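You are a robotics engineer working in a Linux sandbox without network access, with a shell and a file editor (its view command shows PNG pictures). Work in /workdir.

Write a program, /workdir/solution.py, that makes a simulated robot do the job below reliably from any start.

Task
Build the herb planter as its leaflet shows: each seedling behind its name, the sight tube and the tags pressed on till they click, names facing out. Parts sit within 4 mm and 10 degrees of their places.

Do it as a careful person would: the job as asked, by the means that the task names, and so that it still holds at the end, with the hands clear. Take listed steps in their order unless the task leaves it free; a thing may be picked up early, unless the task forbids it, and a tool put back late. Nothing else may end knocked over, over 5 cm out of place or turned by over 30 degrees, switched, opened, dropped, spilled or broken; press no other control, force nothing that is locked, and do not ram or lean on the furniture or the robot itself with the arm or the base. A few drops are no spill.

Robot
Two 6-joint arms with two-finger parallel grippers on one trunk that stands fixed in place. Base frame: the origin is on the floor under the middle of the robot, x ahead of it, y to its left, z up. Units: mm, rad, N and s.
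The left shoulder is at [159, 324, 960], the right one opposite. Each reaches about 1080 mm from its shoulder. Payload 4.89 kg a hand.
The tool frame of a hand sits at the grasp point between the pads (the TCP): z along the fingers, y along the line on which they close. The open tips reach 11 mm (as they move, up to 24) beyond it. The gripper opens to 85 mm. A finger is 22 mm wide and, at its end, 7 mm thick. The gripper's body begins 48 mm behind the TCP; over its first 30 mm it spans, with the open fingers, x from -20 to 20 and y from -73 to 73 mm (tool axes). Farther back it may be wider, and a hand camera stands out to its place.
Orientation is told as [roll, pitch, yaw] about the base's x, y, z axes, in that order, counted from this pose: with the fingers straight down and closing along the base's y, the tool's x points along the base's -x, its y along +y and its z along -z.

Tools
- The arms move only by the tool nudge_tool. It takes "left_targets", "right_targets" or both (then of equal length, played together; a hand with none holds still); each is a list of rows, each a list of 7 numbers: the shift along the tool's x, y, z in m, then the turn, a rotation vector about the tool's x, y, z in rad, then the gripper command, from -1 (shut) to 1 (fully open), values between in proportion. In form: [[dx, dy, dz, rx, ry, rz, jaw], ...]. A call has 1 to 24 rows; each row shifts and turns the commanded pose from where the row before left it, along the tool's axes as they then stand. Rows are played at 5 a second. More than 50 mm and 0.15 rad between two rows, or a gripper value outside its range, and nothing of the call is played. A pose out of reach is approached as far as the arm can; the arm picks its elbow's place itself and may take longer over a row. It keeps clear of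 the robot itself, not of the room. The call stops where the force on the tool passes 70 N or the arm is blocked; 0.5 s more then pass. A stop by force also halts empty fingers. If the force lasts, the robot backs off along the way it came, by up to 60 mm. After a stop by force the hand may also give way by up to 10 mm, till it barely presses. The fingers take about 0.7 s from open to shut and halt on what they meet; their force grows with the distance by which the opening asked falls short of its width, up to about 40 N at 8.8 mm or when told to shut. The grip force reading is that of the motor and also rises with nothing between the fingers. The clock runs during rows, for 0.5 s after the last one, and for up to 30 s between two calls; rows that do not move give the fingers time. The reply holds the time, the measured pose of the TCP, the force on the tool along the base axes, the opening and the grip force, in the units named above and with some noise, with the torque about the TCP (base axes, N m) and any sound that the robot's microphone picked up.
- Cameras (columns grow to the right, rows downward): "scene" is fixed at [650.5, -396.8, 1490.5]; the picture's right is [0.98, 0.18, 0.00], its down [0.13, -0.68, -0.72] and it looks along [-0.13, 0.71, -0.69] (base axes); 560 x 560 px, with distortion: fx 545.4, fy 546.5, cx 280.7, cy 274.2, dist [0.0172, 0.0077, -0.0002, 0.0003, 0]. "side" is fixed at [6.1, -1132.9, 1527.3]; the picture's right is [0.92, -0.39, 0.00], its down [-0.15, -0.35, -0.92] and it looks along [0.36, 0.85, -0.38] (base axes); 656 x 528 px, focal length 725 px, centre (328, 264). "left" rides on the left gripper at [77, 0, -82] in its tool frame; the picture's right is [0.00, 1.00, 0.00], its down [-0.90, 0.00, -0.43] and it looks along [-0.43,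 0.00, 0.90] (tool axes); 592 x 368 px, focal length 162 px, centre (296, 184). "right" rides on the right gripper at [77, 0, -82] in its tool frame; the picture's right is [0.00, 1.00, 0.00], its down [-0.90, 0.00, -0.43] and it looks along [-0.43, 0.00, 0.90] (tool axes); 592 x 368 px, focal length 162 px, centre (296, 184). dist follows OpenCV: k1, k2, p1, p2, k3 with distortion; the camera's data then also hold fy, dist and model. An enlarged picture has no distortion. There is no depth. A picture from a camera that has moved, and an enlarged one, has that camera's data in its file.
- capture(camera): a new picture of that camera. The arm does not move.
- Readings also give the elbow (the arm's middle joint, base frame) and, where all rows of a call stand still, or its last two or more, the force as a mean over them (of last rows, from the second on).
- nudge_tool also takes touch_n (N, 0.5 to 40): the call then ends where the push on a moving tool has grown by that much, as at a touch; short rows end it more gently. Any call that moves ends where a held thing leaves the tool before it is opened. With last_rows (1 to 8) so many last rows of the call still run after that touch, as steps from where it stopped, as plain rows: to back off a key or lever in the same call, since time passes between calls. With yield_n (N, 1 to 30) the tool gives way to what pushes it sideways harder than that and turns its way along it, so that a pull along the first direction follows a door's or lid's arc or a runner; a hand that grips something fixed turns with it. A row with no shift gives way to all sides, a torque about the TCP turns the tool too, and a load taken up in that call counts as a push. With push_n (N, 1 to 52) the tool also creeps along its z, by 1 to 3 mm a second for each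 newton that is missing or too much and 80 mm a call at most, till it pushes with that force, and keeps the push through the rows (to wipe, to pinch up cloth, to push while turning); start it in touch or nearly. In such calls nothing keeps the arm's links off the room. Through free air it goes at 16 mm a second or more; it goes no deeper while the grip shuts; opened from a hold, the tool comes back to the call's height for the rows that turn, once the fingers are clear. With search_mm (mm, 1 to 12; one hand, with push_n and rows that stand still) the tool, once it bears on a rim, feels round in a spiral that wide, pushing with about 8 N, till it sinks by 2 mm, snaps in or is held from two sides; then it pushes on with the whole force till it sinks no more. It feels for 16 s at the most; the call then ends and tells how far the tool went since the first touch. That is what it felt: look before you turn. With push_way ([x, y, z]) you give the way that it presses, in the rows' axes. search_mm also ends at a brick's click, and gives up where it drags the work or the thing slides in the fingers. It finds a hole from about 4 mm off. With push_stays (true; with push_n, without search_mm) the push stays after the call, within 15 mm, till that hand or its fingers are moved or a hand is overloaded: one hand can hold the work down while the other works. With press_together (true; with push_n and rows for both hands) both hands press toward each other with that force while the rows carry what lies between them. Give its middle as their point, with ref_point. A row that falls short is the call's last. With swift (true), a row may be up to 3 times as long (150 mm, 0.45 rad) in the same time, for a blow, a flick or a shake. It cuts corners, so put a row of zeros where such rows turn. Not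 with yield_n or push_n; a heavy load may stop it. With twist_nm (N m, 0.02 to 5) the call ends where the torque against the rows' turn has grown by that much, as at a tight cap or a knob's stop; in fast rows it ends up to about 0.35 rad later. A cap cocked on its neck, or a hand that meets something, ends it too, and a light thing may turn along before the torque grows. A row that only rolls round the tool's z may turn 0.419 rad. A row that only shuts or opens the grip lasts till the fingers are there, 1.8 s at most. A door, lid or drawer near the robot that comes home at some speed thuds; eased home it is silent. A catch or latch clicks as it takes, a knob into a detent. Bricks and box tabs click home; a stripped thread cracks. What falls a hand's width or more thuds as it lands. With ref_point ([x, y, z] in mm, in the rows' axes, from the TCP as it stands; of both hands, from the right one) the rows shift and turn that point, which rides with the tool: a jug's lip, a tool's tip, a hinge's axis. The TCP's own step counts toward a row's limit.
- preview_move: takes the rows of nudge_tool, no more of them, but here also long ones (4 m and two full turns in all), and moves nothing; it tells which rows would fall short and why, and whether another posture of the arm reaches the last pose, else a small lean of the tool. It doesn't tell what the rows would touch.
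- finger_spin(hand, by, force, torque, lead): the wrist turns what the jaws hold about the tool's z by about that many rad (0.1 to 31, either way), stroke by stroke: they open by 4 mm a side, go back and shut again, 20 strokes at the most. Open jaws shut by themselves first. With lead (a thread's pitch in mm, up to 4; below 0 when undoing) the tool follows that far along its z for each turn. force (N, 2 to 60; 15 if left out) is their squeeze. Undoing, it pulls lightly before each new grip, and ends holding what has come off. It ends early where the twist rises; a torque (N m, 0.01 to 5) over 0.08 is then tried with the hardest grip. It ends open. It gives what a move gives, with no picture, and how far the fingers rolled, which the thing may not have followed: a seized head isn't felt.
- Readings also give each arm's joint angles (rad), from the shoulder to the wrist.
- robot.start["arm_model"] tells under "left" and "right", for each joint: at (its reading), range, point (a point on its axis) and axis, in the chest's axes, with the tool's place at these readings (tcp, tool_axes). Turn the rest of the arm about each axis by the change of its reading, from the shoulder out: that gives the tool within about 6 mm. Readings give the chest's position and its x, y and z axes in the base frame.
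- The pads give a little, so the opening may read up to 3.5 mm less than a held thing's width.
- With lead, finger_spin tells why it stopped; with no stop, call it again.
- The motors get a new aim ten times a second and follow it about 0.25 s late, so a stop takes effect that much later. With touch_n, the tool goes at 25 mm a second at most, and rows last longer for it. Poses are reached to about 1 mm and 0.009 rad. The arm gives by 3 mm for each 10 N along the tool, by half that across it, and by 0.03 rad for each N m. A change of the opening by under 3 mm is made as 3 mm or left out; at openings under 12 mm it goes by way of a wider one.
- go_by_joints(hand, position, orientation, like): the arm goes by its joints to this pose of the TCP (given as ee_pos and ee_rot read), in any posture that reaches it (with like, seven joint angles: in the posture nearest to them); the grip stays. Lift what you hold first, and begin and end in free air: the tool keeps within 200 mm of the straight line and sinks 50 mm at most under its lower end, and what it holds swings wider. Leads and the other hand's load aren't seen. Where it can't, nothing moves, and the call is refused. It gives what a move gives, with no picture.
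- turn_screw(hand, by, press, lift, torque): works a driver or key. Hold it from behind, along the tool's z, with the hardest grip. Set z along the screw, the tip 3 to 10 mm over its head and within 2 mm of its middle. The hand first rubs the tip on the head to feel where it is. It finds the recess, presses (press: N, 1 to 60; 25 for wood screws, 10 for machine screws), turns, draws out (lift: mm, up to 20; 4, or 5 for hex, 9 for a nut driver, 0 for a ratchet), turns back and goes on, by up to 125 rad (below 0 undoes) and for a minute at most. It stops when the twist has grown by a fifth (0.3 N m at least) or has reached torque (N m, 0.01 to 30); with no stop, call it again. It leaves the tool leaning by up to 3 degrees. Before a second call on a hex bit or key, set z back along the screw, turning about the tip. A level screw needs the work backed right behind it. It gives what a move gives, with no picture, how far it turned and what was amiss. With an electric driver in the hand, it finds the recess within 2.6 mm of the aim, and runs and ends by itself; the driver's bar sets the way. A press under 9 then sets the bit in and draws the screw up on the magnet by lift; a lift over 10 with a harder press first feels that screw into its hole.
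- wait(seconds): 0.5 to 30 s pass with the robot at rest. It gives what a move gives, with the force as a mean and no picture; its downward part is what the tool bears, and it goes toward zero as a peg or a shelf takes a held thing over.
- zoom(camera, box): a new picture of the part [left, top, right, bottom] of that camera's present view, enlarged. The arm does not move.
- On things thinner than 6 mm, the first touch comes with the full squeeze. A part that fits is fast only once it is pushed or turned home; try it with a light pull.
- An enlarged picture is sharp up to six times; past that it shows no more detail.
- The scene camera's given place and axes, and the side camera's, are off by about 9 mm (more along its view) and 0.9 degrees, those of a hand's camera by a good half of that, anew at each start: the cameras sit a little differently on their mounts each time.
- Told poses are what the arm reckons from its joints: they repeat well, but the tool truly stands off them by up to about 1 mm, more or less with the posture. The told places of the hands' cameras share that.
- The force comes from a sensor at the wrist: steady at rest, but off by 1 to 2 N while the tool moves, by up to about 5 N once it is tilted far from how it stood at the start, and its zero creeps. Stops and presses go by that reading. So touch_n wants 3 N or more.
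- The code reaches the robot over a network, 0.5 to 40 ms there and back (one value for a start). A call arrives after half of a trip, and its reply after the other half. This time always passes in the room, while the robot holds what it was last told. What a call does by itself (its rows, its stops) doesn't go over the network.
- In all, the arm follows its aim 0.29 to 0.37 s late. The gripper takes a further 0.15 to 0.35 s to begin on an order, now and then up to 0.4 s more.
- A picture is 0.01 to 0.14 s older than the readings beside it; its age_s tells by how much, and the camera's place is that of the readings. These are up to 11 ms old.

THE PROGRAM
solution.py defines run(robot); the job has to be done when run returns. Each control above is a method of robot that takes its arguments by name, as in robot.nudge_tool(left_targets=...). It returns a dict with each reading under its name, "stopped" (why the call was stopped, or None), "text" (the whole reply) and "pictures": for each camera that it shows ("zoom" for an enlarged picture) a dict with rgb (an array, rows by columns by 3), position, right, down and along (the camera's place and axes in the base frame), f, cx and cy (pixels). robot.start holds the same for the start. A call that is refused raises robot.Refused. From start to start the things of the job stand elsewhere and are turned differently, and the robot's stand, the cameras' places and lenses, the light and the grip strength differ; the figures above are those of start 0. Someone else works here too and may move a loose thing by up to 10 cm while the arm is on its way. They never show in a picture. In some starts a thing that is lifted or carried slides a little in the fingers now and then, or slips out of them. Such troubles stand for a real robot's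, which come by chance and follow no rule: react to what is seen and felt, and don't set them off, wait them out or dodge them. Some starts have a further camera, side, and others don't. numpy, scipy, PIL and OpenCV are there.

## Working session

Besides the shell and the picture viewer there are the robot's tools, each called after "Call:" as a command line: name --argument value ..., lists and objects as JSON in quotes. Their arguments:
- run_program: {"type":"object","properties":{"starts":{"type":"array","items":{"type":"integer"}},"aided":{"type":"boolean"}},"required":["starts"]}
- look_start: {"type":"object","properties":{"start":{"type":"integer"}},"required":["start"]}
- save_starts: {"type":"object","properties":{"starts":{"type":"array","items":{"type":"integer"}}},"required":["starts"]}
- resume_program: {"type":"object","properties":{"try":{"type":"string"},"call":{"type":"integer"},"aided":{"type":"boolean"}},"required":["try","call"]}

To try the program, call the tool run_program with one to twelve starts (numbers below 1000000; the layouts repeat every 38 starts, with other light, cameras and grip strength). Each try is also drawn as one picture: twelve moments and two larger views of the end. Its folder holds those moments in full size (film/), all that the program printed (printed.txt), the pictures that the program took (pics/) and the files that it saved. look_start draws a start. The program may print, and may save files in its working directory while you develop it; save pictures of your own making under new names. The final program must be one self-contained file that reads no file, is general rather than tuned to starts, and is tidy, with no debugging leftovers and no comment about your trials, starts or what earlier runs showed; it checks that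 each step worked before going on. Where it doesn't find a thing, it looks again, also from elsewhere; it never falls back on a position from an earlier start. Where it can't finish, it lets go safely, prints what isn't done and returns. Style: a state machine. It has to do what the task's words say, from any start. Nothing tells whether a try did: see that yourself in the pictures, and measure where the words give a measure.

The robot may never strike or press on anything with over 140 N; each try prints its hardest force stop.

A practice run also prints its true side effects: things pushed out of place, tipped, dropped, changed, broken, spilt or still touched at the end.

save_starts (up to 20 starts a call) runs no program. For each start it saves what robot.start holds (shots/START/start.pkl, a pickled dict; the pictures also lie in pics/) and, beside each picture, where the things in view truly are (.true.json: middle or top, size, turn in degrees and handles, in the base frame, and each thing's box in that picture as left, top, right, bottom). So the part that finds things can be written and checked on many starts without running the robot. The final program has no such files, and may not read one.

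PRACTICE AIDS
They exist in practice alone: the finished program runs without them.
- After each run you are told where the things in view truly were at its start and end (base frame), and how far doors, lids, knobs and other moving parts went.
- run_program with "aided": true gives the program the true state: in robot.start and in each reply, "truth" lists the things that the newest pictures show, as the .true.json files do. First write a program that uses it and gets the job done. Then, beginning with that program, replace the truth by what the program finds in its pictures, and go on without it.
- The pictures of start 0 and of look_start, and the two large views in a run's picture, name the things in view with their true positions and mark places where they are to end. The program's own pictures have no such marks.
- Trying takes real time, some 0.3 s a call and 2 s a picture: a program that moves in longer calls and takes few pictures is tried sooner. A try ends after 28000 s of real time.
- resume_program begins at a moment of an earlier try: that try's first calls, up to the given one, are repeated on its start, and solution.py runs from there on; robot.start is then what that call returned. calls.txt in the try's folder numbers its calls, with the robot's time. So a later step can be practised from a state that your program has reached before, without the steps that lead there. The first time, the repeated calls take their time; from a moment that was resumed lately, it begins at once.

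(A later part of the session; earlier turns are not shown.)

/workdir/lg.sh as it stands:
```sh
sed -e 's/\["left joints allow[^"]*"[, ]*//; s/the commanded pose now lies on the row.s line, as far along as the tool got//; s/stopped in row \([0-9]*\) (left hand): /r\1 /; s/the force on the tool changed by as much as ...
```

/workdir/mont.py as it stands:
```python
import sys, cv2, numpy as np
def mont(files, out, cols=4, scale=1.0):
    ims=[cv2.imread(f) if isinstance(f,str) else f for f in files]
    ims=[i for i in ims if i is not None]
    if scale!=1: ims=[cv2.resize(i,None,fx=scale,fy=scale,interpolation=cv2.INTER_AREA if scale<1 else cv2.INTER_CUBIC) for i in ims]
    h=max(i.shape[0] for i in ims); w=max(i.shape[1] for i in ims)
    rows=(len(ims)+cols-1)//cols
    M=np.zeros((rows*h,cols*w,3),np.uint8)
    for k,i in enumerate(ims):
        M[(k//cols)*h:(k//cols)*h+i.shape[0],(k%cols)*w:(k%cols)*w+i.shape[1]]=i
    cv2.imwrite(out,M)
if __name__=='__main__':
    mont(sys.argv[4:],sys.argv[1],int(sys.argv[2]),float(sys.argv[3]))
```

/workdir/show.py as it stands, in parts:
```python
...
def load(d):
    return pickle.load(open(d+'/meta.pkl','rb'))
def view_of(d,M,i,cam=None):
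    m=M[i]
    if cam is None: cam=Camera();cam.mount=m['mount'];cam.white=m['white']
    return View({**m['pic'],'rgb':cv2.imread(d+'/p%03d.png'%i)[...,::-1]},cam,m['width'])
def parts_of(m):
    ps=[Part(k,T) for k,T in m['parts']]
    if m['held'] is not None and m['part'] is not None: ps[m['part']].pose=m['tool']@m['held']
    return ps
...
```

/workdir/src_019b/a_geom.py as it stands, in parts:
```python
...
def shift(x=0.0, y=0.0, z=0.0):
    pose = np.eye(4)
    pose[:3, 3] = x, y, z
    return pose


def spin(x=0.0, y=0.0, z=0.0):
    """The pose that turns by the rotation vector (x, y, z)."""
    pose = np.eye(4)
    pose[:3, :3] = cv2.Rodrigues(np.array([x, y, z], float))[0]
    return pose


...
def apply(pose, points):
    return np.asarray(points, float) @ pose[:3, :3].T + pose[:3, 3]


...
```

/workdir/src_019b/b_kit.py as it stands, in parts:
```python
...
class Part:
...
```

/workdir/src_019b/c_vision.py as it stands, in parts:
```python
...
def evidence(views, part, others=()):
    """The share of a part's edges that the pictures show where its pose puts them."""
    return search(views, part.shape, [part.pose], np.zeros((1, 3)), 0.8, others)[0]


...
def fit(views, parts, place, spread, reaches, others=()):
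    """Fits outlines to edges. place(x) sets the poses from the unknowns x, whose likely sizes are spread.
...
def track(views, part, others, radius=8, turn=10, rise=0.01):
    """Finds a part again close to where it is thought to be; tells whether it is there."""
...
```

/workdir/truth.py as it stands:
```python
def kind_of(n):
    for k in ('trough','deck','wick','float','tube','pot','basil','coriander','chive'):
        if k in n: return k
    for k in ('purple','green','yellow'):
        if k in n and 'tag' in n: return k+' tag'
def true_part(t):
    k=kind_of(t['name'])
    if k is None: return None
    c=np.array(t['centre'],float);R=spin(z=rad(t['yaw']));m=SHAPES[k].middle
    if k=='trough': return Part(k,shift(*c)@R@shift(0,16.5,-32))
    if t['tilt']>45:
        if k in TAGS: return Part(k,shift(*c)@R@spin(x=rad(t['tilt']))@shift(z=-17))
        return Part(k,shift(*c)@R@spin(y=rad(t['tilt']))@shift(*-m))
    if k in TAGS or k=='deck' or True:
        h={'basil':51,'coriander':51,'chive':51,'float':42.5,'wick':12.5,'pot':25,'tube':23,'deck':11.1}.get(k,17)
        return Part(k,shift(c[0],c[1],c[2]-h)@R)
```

```bash
cd /workdir && for d in runs/020_start* runs/019_start* runs/018_start*; do echo "== $d"; awk '/plan #.* deck .*final/{f=1} f{print} /the deck is in place/{f=0}' $d/log.txt | grep -a 'TOUCH\|push_n\|track trough\|in_hand\|setback' | tail -n +2 | cut -c1-190 | sed 's/the left tool went since the first touch//; s/F \[.*//' | head -7; done 2>/dev/null | head -120
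```

```text
== runs/020_start0
     p52 in_hand 0.91 d [0.  0.1 0. ] [-0.  -0.1 -0. ] y0.2 w61.9 err [ 0.4 -0.3 -0.5] a0.4
     p53 track trough 0.85 moved [-0.5 -0.6 -0. ] err [0.2 0.3 0.1] a0.2
     #316 {'touch_n': 4} TOUCH [] off [0.2 0.2 6.4] 
     #317 {'push_n': 9}  [] off [0.3 0.2 6.4] 
     #318 {'push_n': 10, 'search_mm': 3}  [': [-1.8, 3.9, -6.5]'] off [-1.8  3.8 -0.3] 
== runs/020_start14
     p56 in_hand 0.86 d [ 0.  -0.  -0.1] [ 0. -0. -0.] y-0.0 w61.7 err [ 0.3  1.1 -0.5] a0.1
     p57 track trough 0.97 moved [ 0.3 -0.2 -0. ] err [-0.3  0.7  0.5] a0.4
     #341 {'touch_n': 4} TOUCH [] off [ 0.3 -0.9  3.6] 
     #342 {'push_n': 9}  [] off [ 0.4 -1.   3.5] 
     #343 {'push_n': 10, 'search_mm': 3} it sank and bears again, or is held from two sides [': [-2.7, -1.1, -3.1]'] off [-2.  -1.4  0.6] 
== runs/020_start2
     p52 in_hand 0.82 d [ 0.  -0.  -0.2] [ 0.  -0.1  0. ] y0.1 w61.6 err [-0.7 -0.2 -0.5] a0.3
     p53 track trough 0.85 moved [-0.1  0.2 -0. ] err [-0.1 -0.1  0. ] a0.1
     #325 {'touch_n': 4} TOUCH [] off [0.1 0.1 0.6] 
== runs/020_start3
     p41 in_hand 0.87 d [-0.   0.1 -0. ] [-0.  -0.1 -0. ] y-0.2 w62.1 err [-0.3  0.  -0.1] a0.2
     p42 track trough 0.98 moved [-0.5  0.1 -0. ] err [-1.2  0.2 -0.3] a0.2
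     #252 {'touch_n': 4} TOUCH [] off [-0.8  0.5  7. ] 
     #253 {'push_n': 9}  [] off [-0.9  0.4  7. ] 
     #254 {'push_n': 10, 'search_mm': 3} it sank and bears again, or is held from two sides [': [1.0, -0.9, -5.4]'] off [ 0.5 -0.6  1.5] 
== runs/020_start30
     p41 in_hand 0.89 d [-0.1  0.   0.1] [-0. -0.  0.] y-0.4 w61.7 err [ 0.6  0.2 -0.1] a0.4
     p42 track trough 0.98 moved [-0.3  0.6 -0. ] err [ 0.1 -0.2  0.6] a0.4
     #252 {'touch_n': 4} TOUCH [] off [-0.2  0.2  6.9] 
     #253 {'push_n': 9}  [] off [-0.3  0.2  6.7] 
     #254 {'push_n': 10, 'search_mm': 3} it sank and bears again, or is held from two sides [': [0.3, 0.4, -6.2]'] off [0.5 0.8 0.7] 
== runs/020_start32
     p51 in_hand 0.80 d [ 0.  -0.  -0.2] [ 0. -0. -0.] y-0.0 w61.6 err [-0.4  0.7 -0.4] a0.2
     p52 track trough 0.85 moved [-0.6  0.5 -0. ] err [-0.5  0.9  0.2] a0.4
     #320 {'touch_n': 4} TOUCH [] off [ 0.5 -0.2  0.6] 
== runs/020_start33
     p43 in_hand 0.89 d [ 0.   0.1 -0.1] [-0.  0.  0.] y0.0 w61.5 err [ 0.4 -0.1 -0.2] a0.3
     p44 track trough 0.91 moved [ 0.7  0.2 -0. ] err [ 0.5 -0.2  0.3] a0.5
     #269 {'touch_n': 4} TOUCH [] off [ 0.6 -0.1  6.5] 
     #270 {'push_n': 9}  [] off [ 0.9 -0.1  6.4] 
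     #271 {'push_n': 10, 'search_mm': 3} it sank and bears again, or is held from two sides [': [-1.8, -0.3, -5.7]'] off [-1.2 -0.6  0.7] 
== runs/020_start34
     p46 in_hand 0.88 d [-0.  -0.  -0.1] [ 0. -0.  0.] y-0.0 w61.7 err [ 0.1 -0.  -0.5] a0.3
     p47 track trough 0.96 moved [-0.6  0.2 -0. ] err [-0.2  0.6  0.1] a0.2
     #279 {'touch_n': 4} TOUCH [] off [-0.2 -0.7  0.8] 
== runs/020_start36
     p46 in_hand 0.84 d [-0. -0. -0.] [ 0. -0. -0.] y0.1 w61.5 err [-0.6  0.  -0.5] a0.3
     p47 track trough 0.95 moved [-0.1  0.4 -0. ] err [-0.8 -0.  -0.1] a0.3
     #282 {'touch_n': 4} TOUCH [] off [-0.1 -0.3  6.7] 
     #283 {'push_n': 9}  [] off [-0.1 -0.4  6.7] 
     #284 {'push_n': 10, 'search_mm': 3} it sank and bears again, or is held from two sides [': [0.6, -0.7, -6.0]'] off [ 1.1 -0.5  0.8] 
== runs/020_start6
     p41 in_hand 0.89 d [ 0.  0. -0.] [ 0.  -0.1 -0. ] y0.0 w61.5 err [-0.1 -0.1 -0.5] a0.4
     p42 track trough 0.96 moved [ 0.4 -0.1 -0. ] err [ 0.2 -0.6  0.2] a0.2
     #252 {'touch_n': 4} TOUCH [] off [ 0.  -0.2  0.8] 
== runs/020_start7
     p51 in_hand 0.88 d [ 0.   0.  -0.1] [ 0.   0.1 -0. ] y0.1 w61.9 err [ 0.3 -0.1 -0.3] a0.3
     p52 track trough 0.95 moved [-0.1  0.3 -0. ] err [ 0.5 -0.5  0.3] a0.1
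     #311 {'touch_n': 4} TOUCH [] off [-0.2  0.8  3.6] 
     #312 {'push_n': 9}  [] off [-0.2  0.8  3.6] 
     #313 {'push_n': 10, 'search_mm': 3} it sank and bears again, or is held from two sides [': [-1.5, 0.7, -3.3]'] off [-1.7  1.   0.4] 
== runs/020_start8
     p62 in_hand 0.84 d [-0.1  0.   0. ] [ 0.  -0.1 -0. ] y-0.2 w61.9 err [ 0.5 -0.6 -0.7] a0.3
     p63 track trough 0.91 moved [ 0.4  0.1 -0. ] err [ 0.  -0.2 -0. ] a0.1
     #398 {'touch_n': 4} TOUCH [] off [-0.2 -0.4  1.2] 
== runs/019_start14
     p46 in_hand 0.88 d [-0.  -0.  -0.1] [-0.  -0.1 -0. ] y-0.0 w62.0 err [-0.3  1.3 -0. ] a0.0
     p47 track trough 0.95 moved [-0.4  3.3  0. ] err [-0.6  4.2  0.7] a0.4
     #281 {'touch_n': 4} TOUCH [] off [-0.1 -0.9  3.9] 
     #282 {'push_n': 10, 'search_mm': 3} it sank and bears again, or is held from two sides [': [-1.2, -1.0, -3.4]'] off [-1.  -3.1  0.6] 
== runs/019_start15
     p41 in_hand 0.88 d [ 0.  -0.  -0.1] [ 0. -0. -0.] y0.3 w62.0 err [-0.6  1.7 -0.8] a0.0
     p42 track trough 0.92 moved [-3.6 -0.1 -0. ] err [-3.8  0.8  0.1] a0.3
     #249 {'touch_n': 4} TOUCH [] off [-0.4  0.3  6.7] 
     #250 {'push_n': 10, 'search_mm': 3}  [': [-0.4, -3.3, -2.8]'] off [-1.  -3.3  3.6] 
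     p43 in_hand 0.86 d [-0.   0.  -1.5] [-0.  -0.5 -0. ] y0.4 w62.0 err [-0.2  2.2 -0.5] a0.0
     p44 track trough 0.90 moved [ 1.  -3.3  0. ] err [-3.9  1.5  0.1] a0.4
     #264 {'touch_n': 4} TOUCH [] off [ 0.1 -0.3  5.1] 
== runs/019_start19
     p41 in_hand 0.89 d [ 0.1 -0.1  0. ] [0.  0.1 0. ] y-0.3 w61.6 err [ 0.9 -1.  -0.2] a0.0
     p42 track trough 0.99 moved [-0.4  0.5 -0. ] err [-0.7 -2.   0.2] a0.5
     #251 {'touch_n': 4} TOUCH [] off [-0.  -0.3  6.7] 
     #252 {'push_n': 10, 'search_mm': 3} it sank and bears again, or is held from two sides [': [1.4, 0.8, -6.0]'] off [ 1.3 -0.1  0.7] 
== runs/019_start2
     p41 in_hand 0.86 d [ 0.  -0.  -0.3] [ 0.  -0.1 -0. ] y-0.1 w61.9 err [-0.1  0.1 -0. ] a0.0
     p42 track trough 0.83 moved [-0.4 -0.   0. ] err [-0.2  0.1  0.2] a0.1
     #253 {'touch_n': 4} TOUCH [] off [ 0.8 -0.8  3.3] 
     #254 {'push_n': 10, 'search_mm': 3} it sank and bears again, or is held from two sides [': [-5.6, -1.0, -3.7]'] off [-4.5 -1.4 -0.1] 
** 392 s setback in release: the deck isn't seen in its place
** 562 s setback in search: no deck in sight
** 736 s setback in search: no deck in sight
== runs/019_start30
     p51 in_hand 0.90 d [ 0.  -0.1  0. ] [ 0. -0.  0.] y-0.3 w61.7 err [-0.2  0.7  0.7] a0.0
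     p52 track trough 0.98 moved [-0.3  0.6  0. ] err [ 0.  -0.3  0.9] a0.4
     #311 {'touch_n': 4} TOUCH [] off [-0.9 -0.6  6.6] 
     #312 {'push_n': 10, 'search_mm': 3} it sank and bears again, or is held from two sides [': [0.6, 1.4, -6.4]'] off [-0.1  1.4  0.2] 
== runs/019_start32
     p51 in_hand 0.88 d [ 0.  -0.1 -0.3] [-0.   0.1 -0. ] y0.0 w61.6 err [-0.1  0.2  0. ] a0.0
     p52 track trough 0.95 moved [-0.3  0.2 -0. ] err [-0.2  0.5  0.1] a0.3
     #319 {'touch_n': 4} TOUCH [] off [ 0.8 -0.2  6.6] 
     #320 {'push_n': 10, 'search_mm': 3} it sank and bears again, or is held from two sides [': [2.0, -1.3, -3.0]'] off [ 2.1 -2.2  3.7] 
     p53 in_hand 0.86 d [ 0.   0.2 -0.5] [0. 0. 0.] y0.2 w62.0 err [-0.4  0.8  0. ] a0.0
     p54 track trough 0.95 moved [ 0.9  0.3 -0. ] err [-0.4 -0.   0.1] a0.4
     #334 {'touch_n': 4} TOUCH [] off [0.1 0.3 1.1] 
== runs/019_start33
     p43 in_hand 0.92 d [ 0.   0.1 -0.2] [0. 0. 0.] y0.0 w61.5 err [ 0.5 -0.2  0.6] a0.0
     p44 track trough 0.93 moved [ 0.6 -2.9  0. ] err [ 0.5 -2.5  0.5] a0.5
     #267 {'touch_n': 4} TOUCH [] off [ 0.3 -0.4 21.9] 
     #268 {'push_n': 10, 'search_mm': 3} it sank and bears again, or is held from two sides [': [-3.5, 5.2, -3.3]'] off [-3.5  5.1  0.2] 
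** 400 s setback in release: the deck isn't seen in its place
** 454 s setback in choose: no way to take the deck
** 512 s setback in choose: no way to take the deck
== runs/019_start34
     p46 in_hand 0.88 d [-0.  -0.  -0.1] [ 0.  -0.1  0. ] y0.0 w61.7 err [-0.6  0.  -0.4] a0.0
     p47 track trough 0.93 moved [-3.6 -0.   0. ] err [-3.4  0.6 -0.1] a0.1
     #281 {'touch_n': 4} TOUCH [] off [ 0.4 -0.7  6.9] 
     #282 {'push_n': 10, 'search_mm': 3} it sank and bears again, or is held from two sides [': [3.3, 1.9, -6.9]'] off [ 3.8  0.9 -0.2] 
** 421 s setback in release: the deck isn't seen in its place
** 474 s setback in choose: no way to take the deck
** 532 s setback in choose: no way to take the deck
== runs/019_start36
== runs/019_start6
     p41 in_hand 0.91 d [ 0.  -0.  -0.1] [ 0.  -0.1  0. ] y0.0 w61.5 err [-0.6  0.4 -0.1] a0.0
```

```bash
cd /workdir && python3 show.py 020_0 52 53 54 59 cols=2
```

```text
(no output)
```

View /workdir/v/a.png

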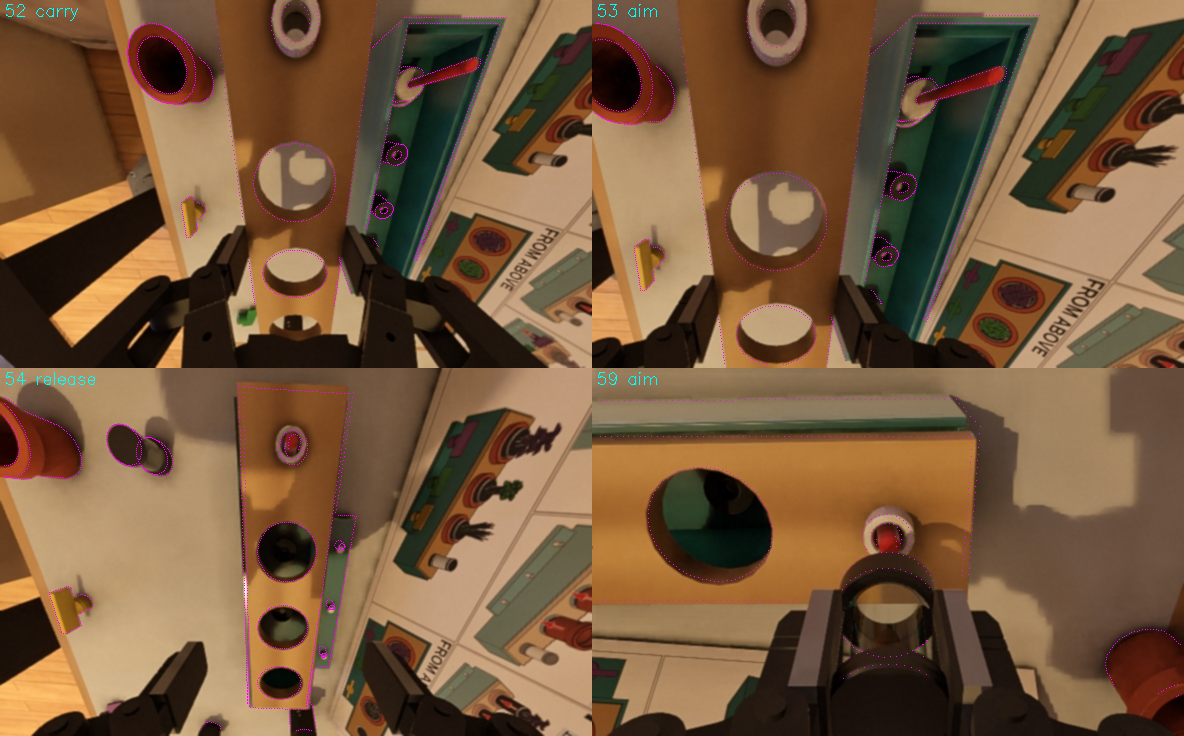

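```bash
cd /workdir && cat > t_deck.py <<'EOF'
import sys
sys.argv=['x']
exec(open('show.py').read().split("if __name__")[0])
def free_fit(views,part,others,spread,reaches):
    start=part.pose
    def place(x):
        m=apply(start,part.shape.middle)
        part.pose=shift(*(m+x[:3]))@spin(*x[3:])@shift(*-m)@start
    return fit(views,[part],place,spread,reaches,others)
for d in sorted(glob.glob('runs/020_start*'))+sorted(glob.glob('runs/018_start*')):
    M=load(d)
    for i,m in enumerate(M):
        if m['state']=='release' and m['part'] is not None and m['parts'][m['part']][0]=='deck':
            ps=parts_of(m);v=view_of(d,M,i);p=ps[m['part']];seat=p.pose
            f=Part('deck',seat);oth=[q for q in ps if q is not p]
            track([v],f,oth,3,3,3)
            x,sh=free_fit([v],f,oth,(3,3,3,.03,.03,.03),(2.5,1.5,1.2,1.0,.8))
            c=np.array([(a,b,0) for a in(-131,131) for b in(-31,31)])
            t=[true_part(t) for t in m['truth'] if kind_of(t['name'])=='deck'][0]
            print(d[5:],i,'%.2f %.2f'%(sh,evidence([v],f,oth)),(apply(f.pose,c)-apply(seat,c))[:,2].round(1),(f.middle-t.middle).round(1))
EOF
python3 t_deck.py
```

```text
020_start0 54 0.93 0.90 [-0.6 -0.4  6.2  6.5] [-0.1  0.  -0.9]
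020_start14 58 1.00 0.94 [ 0.1 -0.   0.3  0.2] [-0.1  1.4  0.7]
020_start2 54 0.98 0.91 [-0.9 -0.8  0.9  1. ] [-0.8  0.8  0.2]
020_start3 43 0.99 0.93 [-0.5 -0.7  0.5  0.3] [-0.6  0.2 -0.3]
020_start30 43 1.00 0.97 [-0.3 -0.3  0.3  0.3] [0.5 0.4 0.7]
020_start32 53 0.98 0.93 [-0.5 -0.4  0.6  0.7] [0.1 0.8 0.4]
020_start33 45 0.94 0.92 [ 0.3  0.4 -0.2 -0.1] [0.8 0.3 0.5]
020_start34 48 1.00 0.92 [-0.6 -0.7  0.2  0.2] [ 0.3  0.2 -0. ]
020_start36 48 0.99 0.94 [-0.3 -0.2  1.1  1.1] [-1.4 -0.5  0.4]
020_start6 43 0.96 0.96 [0.4 0.6 0.7 0.9] [-0.7 -0.3  1. ]
020_start7 53 0.97 0.91 [ 0.3  0.1 -0.1 -0.2] [-0.6 -0.6  0.5]
020_start8 64 0.97 0.93 [-0.3 -0.2  0.1  0.2] [ 0.6 -0.3  0. ]
018_start1 43 1.00 0.95 [0.5 0.6 0.4 0.5] [0.7 0.4 1.4]
018_start13 43 1.00 0.93 [-0.4 -0.7 -0.1 -0.4] [ 0.  -0.6 -0.8]
018_start35 45 1.00 0.96 [-0.4 -0.3  0.1  0.2] [0.5 0.9 0.7]
```

```bash
cd /workdir && grep -a -B7 -A8 'basil slipped' runs/020_start6/log.txt | cut -c1-260; echo; grep -a -B7 -A8 'tag slipped' runs/020_start36/log.txt | cut -c1-260; echo; grep -a -B6 -A10 "float isn't seen" runs/020_start2/log.txt | cut -c1-260; echo;  grep -a -B24 -A12 "wick doesn't go" runs/020_start8/log.txt | cut -c1-200
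```

```text
     #420 {'touch_n': 4} TOUCH [] off [ 0.  -0.3  1.3] F [-0.1, -0.2, 0.6] w 51.7
     p72 track pot 0.89 moved [-0.2 -0.   0.4] err [-0.2 -0.3  0.5]
** 595 s the pot is in place
  plan #424 basil [565.  45.] final tilt 0>0 open 58 merit 8.0 cpu 0.8
     p73 track basil 0.85 moved [0.  0.2 0. ] err [-0.3  0.2  0.2]
     p74 track basil 0.81 moved [-0.1  0.2  0. ] err [-0.4  0.4  0.2]
     #438 {} the held thing left the tool [] off [-209.2 -365.2   37.4] F [-0.5, 0.2, -0.8] w 20.1
** 616 s setback in grasp: the basil slipped
  plan #490 basil [568.  38.] final tilt 0>0 open 58 merit 7.4 cpu 1.0
     p84 track basil 0.88 moved [-0.1 -0.1  0. ] err [-0.3 -0.4  0.2]
     p85 track basil 0.88 moved [ 0.5 -0.   0. ] err [ 0.2 -0.4  0.2]
     p86 in_hand 0.95 d [ 0.1  0.3 -3.2] [-0.   0.2  0. ] y0.3 w36.4 err [-0.6  0.2  2.3]
     p87 in_hand 0.87 d [0.1 0.1 0.1] [-0.   0.2  0. ] y0.3 w36.4 err [-0.7  0.7  2.4]
     p88 track pot 0.85 moved [0.3 0.6 0. ] err [-0.2 -0.5  0. ]
     #520 {'touch_n': 4} TOUCH [] off [ 1.2 -0.4  3.3] F [-0.9, 0.2, 0.3] w 36.4
     p89 track pot 0.81 moved [ 1.2 -0.1  0. ] err [-0.   0.4  0. ]

     p119 track green tag 0.99 moved [-1.   0.   0.9] err [-2.1  0.   0.8] a0.7
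** 944 s the green tag is in place
  plan #700 yellow tag [423. 306.] stage tilt 45>63 open 71 merit 5.3 cpu 0.2
     p120 track yellow tag 0.91 moved [-0.   0.8  0. ] err [-0.8  0.6  0.1] a1.2
     p121 track yellow tag 0.79 moved [ 0.7  0.4 -0. ] err [-0.1  1.   0.1] a1.4
     p122 in_hand 0.78 d [-0.3  0.1 -0.3] [ 0.  -0.1 -0. ] y0.1 w50.0 err [-1.1 -0.  -0.3] a1.1
     #718 {} the held thing left the tool ['heard: thud'] off [-38.6  28.3 115.1] F [0.7, -2.4, -0.1] w 16.0
** 972 s setback in carry: the yellow tag slipped
  plan #769 yellow tag [350. 365.] stage tilt 12>12 open 71 merit 6.9 cpu 0.2
     p132 track yellow tag 0.95 moved [1.4 0.  0. ] err [-0.8 -0.9  0.1] a3.7
     p133 track yellow tag 0.87 moved [0.1 1.2 0. ] err [-0.6  0.3  0.1] a3.7
     p134 in_hand 0.87 d [ 0.2  0.3 -0.9] [ 0. -0. -0.] y0.3 w50.0 err [-0.9  0.5 -0.3] a4.6
     p135 in_hand 0.99 d [-0.   0.1  0.2] [ 0.   0.1 -0. ] y0.4 w50.0 err [-0.8 -0.6  0. ] a4.1
     #795 {'touch_n': 3} TOUCH [] off [-0.  -0.1  5.1] F [-0.2, 0.5, 0.8] w 50.0
     p136 track yellow tag 0.96 moved [-2.8 -1.2  0. ] err [-1.9 -0.3  0.1] a1.1
  plan #799 yellow tag [510. 396.] stage tilt 45>63 open 71 merit 6.0 cpu 0.2

** 268 s the wick is in place
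  plan #186 float [397. 601.] final tilt 0>0 open 29 merit 8.0 cpu 0.5
     p32 track float 0.82 moved [0.2 0.1 0. ] err [ 0.   0.1 -0.5]
     p33 track float 0.81 moved [ 0.  -0.1 -0. ] err [ 0.1 -0.  -0.5]
     p34 in_hand NONE 0.23 err [-0.9  0.1 -1.1]
     hidden? float False
** 290 s setback in grasp: the float isn't seen in the fingers
     #209 {'touch_n': 3} TOUCH [] off [-287.5  329.1   -7.8] F [0.0, 1.0, 1.0] w 6.8
  plan #260 float [397. 602.] final tilt 0>0 open 29 merit 7.7 cpu 0.5
     p43 track float 0.82 moved [ 0.3  0.1 -0. ] err [-0.3  0.6 -0.5]
     p44 track float 0.81 moved [-0.1  0.1  0. ] err [-0.4  0.7 -0.5]
     p45 in_hand 0.59 d [-0.1  0.1 -0.9] [-0.  -0.2 -0. ] y0.1 w6.8 err [-0.7  0.6  0.1]
     p46 in_hand 0.89 d [ 0.  -0.1 -0.1] [0. 0. 0.] y0.0 w6.8 err [ 0.1 -0.5 -0.6]
     p47 track trough 0.77 moved [-0.1 -0.1  0. ] err [ 0.  -0.3  0. ] a0.3
     #290 {'touch_n': 4} TOUCH [] off [0.1 0.1 0.4] F [-0.6, 0.4, 0.6] w 6.8
     p48 track float 0.70 moved [-0.4  0.3 -0.1] err [ 0.1 -0.3  0.2]
** 415 s the float is in place

** 179 s the wick is in place
  plan #117 wick [463. 515.] final tilt 8>8 open 44 merit 6.7 cpu 1.1
     p20 track wick 0.97 moved [ 0.2 -0.1  0. ] err [ 0.1 -0.3 -0.5]
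     p21 track wick 0.94 moved [-0.2  0.1  0. ] err [-0.1 -0.2 -0.5]
     p22 in_hand 0.88 d [-0.2 -0.2 -1.2] [ 0.  -0.2 -0. ] y-0.2 w19.5 err [ 0.8  0.1 -0.2]
     p23 in_hand 0.97 d [-0.  -0.1  0. ] [ 0.  -0.2 -0. ] y-0.2 w19.5 err [ 0.2 -0.7 -0.1]
     p24 track trough 0.96 moved [ 0.2 -0.3  0. ] err [ 0.4 -0.3 -0. ] a0.0
     #148 {'touch_n': 4} TOUCH [] off [ 0.4 -0.4 15.8] F [-1.0, 0.1, -0.2] w 19.5
** miss wick
     p25 in_hand 0.98 d [ 0.4  0.1 -1. ] [-0.   3.9  0. ] y-0.1 w19.5 err [-0.  -0.6  0.5]
     p26 track trough 0.95 moved [-0.3 -0.   0. ] err [ 0.1 -0.3 -0. ] a0.1
     #162 {'touch_n': 4} TOUCH [] off [ 2.2  0.3 15.2] F [-0.7, -0.1, -0.9] w 19.5
** miss wick
     p27 in_hand 0.98 d [ 1.1  0.1 -1.3] [0.  9.9 0. ] y-0.0 w19.5 err [-0.7  0.1  1. ]
     p28 track trough 0.97 moved [0.3 0.1 0. ] err [ 0.4 -0.2 -0. ] a0.0
     #176 {'touch_n': 4} TOUCH [] off [-1.2  0.  16.5] F [0.2, 0.1, -0.4] w 19.5
** miss wick
     p29 in_hand 0.96 d [ 0.  -0.   0.1] [-0.   0.1  0. ] y-0.1 w19.5 err [-0.4  0.3  1. ]
     p30 track trough 0.95 moved [-0.1  0.1  0. ] err [ 0.3 -0.1 -0. ] a0.1
     #190 {'touch_n': 4} TOUCH [] off [-0.2  0.4 15.5] F [-0.7, -0.8, -0.5] w 19.5
** miss wick
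     p31 in_hand 0.98 d [ 0.5  0.  -1. ] [ 0.  7. -0.] y-0.1 w19.5 err [-0.9  0.3  1.1]
     p32 track trough 0.96 moved [-0.  -0.2  0. ] err [ 0.3 -0.3 -0. ] a0.0
     #204 {'touch_n': 4} TOUCH [] off [ 0.4 -0.5 18.5] F [-0.5, -0.2, 0.1] w 19.5
** 287 s setback in insert: the wick doesn't go home
     #212 {'touch_n': 3} TOUCH [] off [-235.   192.3   -6.6] F [-0.4, -0.3, -0.1] w 19.5
  plan #263 wick [766. 348.] final tilt 8>8 open 44 merit 6.7 cpu 1.1
     p41 track wick 0.94 moved [-0.2  0.   0. ] err [ 0.7 -0.7 -0.5]
     p42 track wick 0.88 moved [-0.4  0.2  0. ] err [ 0.3 -0.5 -0.5]
     p43 in_hand 0.92 d [ 0.1 -0.2 -1.1] [ 0.  -0.2  0. ] y-0.2 w19.5 err [-0.1 -0.5 -0.1]
     p44 in_hand 0.94 d [-0. -0.  0.] [ 0.  -0.1  0. ] y-0.2 w19.5 err [ 0.8 -0.  -0.7]
     p45 track trough 0.81 moved [-0.   0.2  0. ] err [ 0.1 -0.1 -0. ] a0.0
     #294 {'touch_n': 4} TOUCH [] off [-0.7  0.2 -0.4] F [-0.7, -0.1, 0.3] w 19.5
     p46 track wick 0.90 moved [-0.7 -0.2  0.3] err [ 0.9 -0.3  0.6]
** 422 s the wick is in place
  plan #298 wick [464. 516.] final tilt 8>8 open 44 merit 6.5 cpu 0.5
     p47 track wick 0.99 moved [-0.5  0.2  0. ] err [ 0.7  0.3 -0.5]
```

```bash
cd /workdir && python3 show.py 020_2 34 45 46 cols=3; cp v/a.png v/b.png; python3 show.py 020_2 34 45 46 raw cols=3; python3 -c "
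import cv2,numpy as np
cv2.imwrite('v/a.png',np.vstack([cv2.imread('v/a.png'),cv2.imread('v/b.png')]))"
```

```text
(no output)
```

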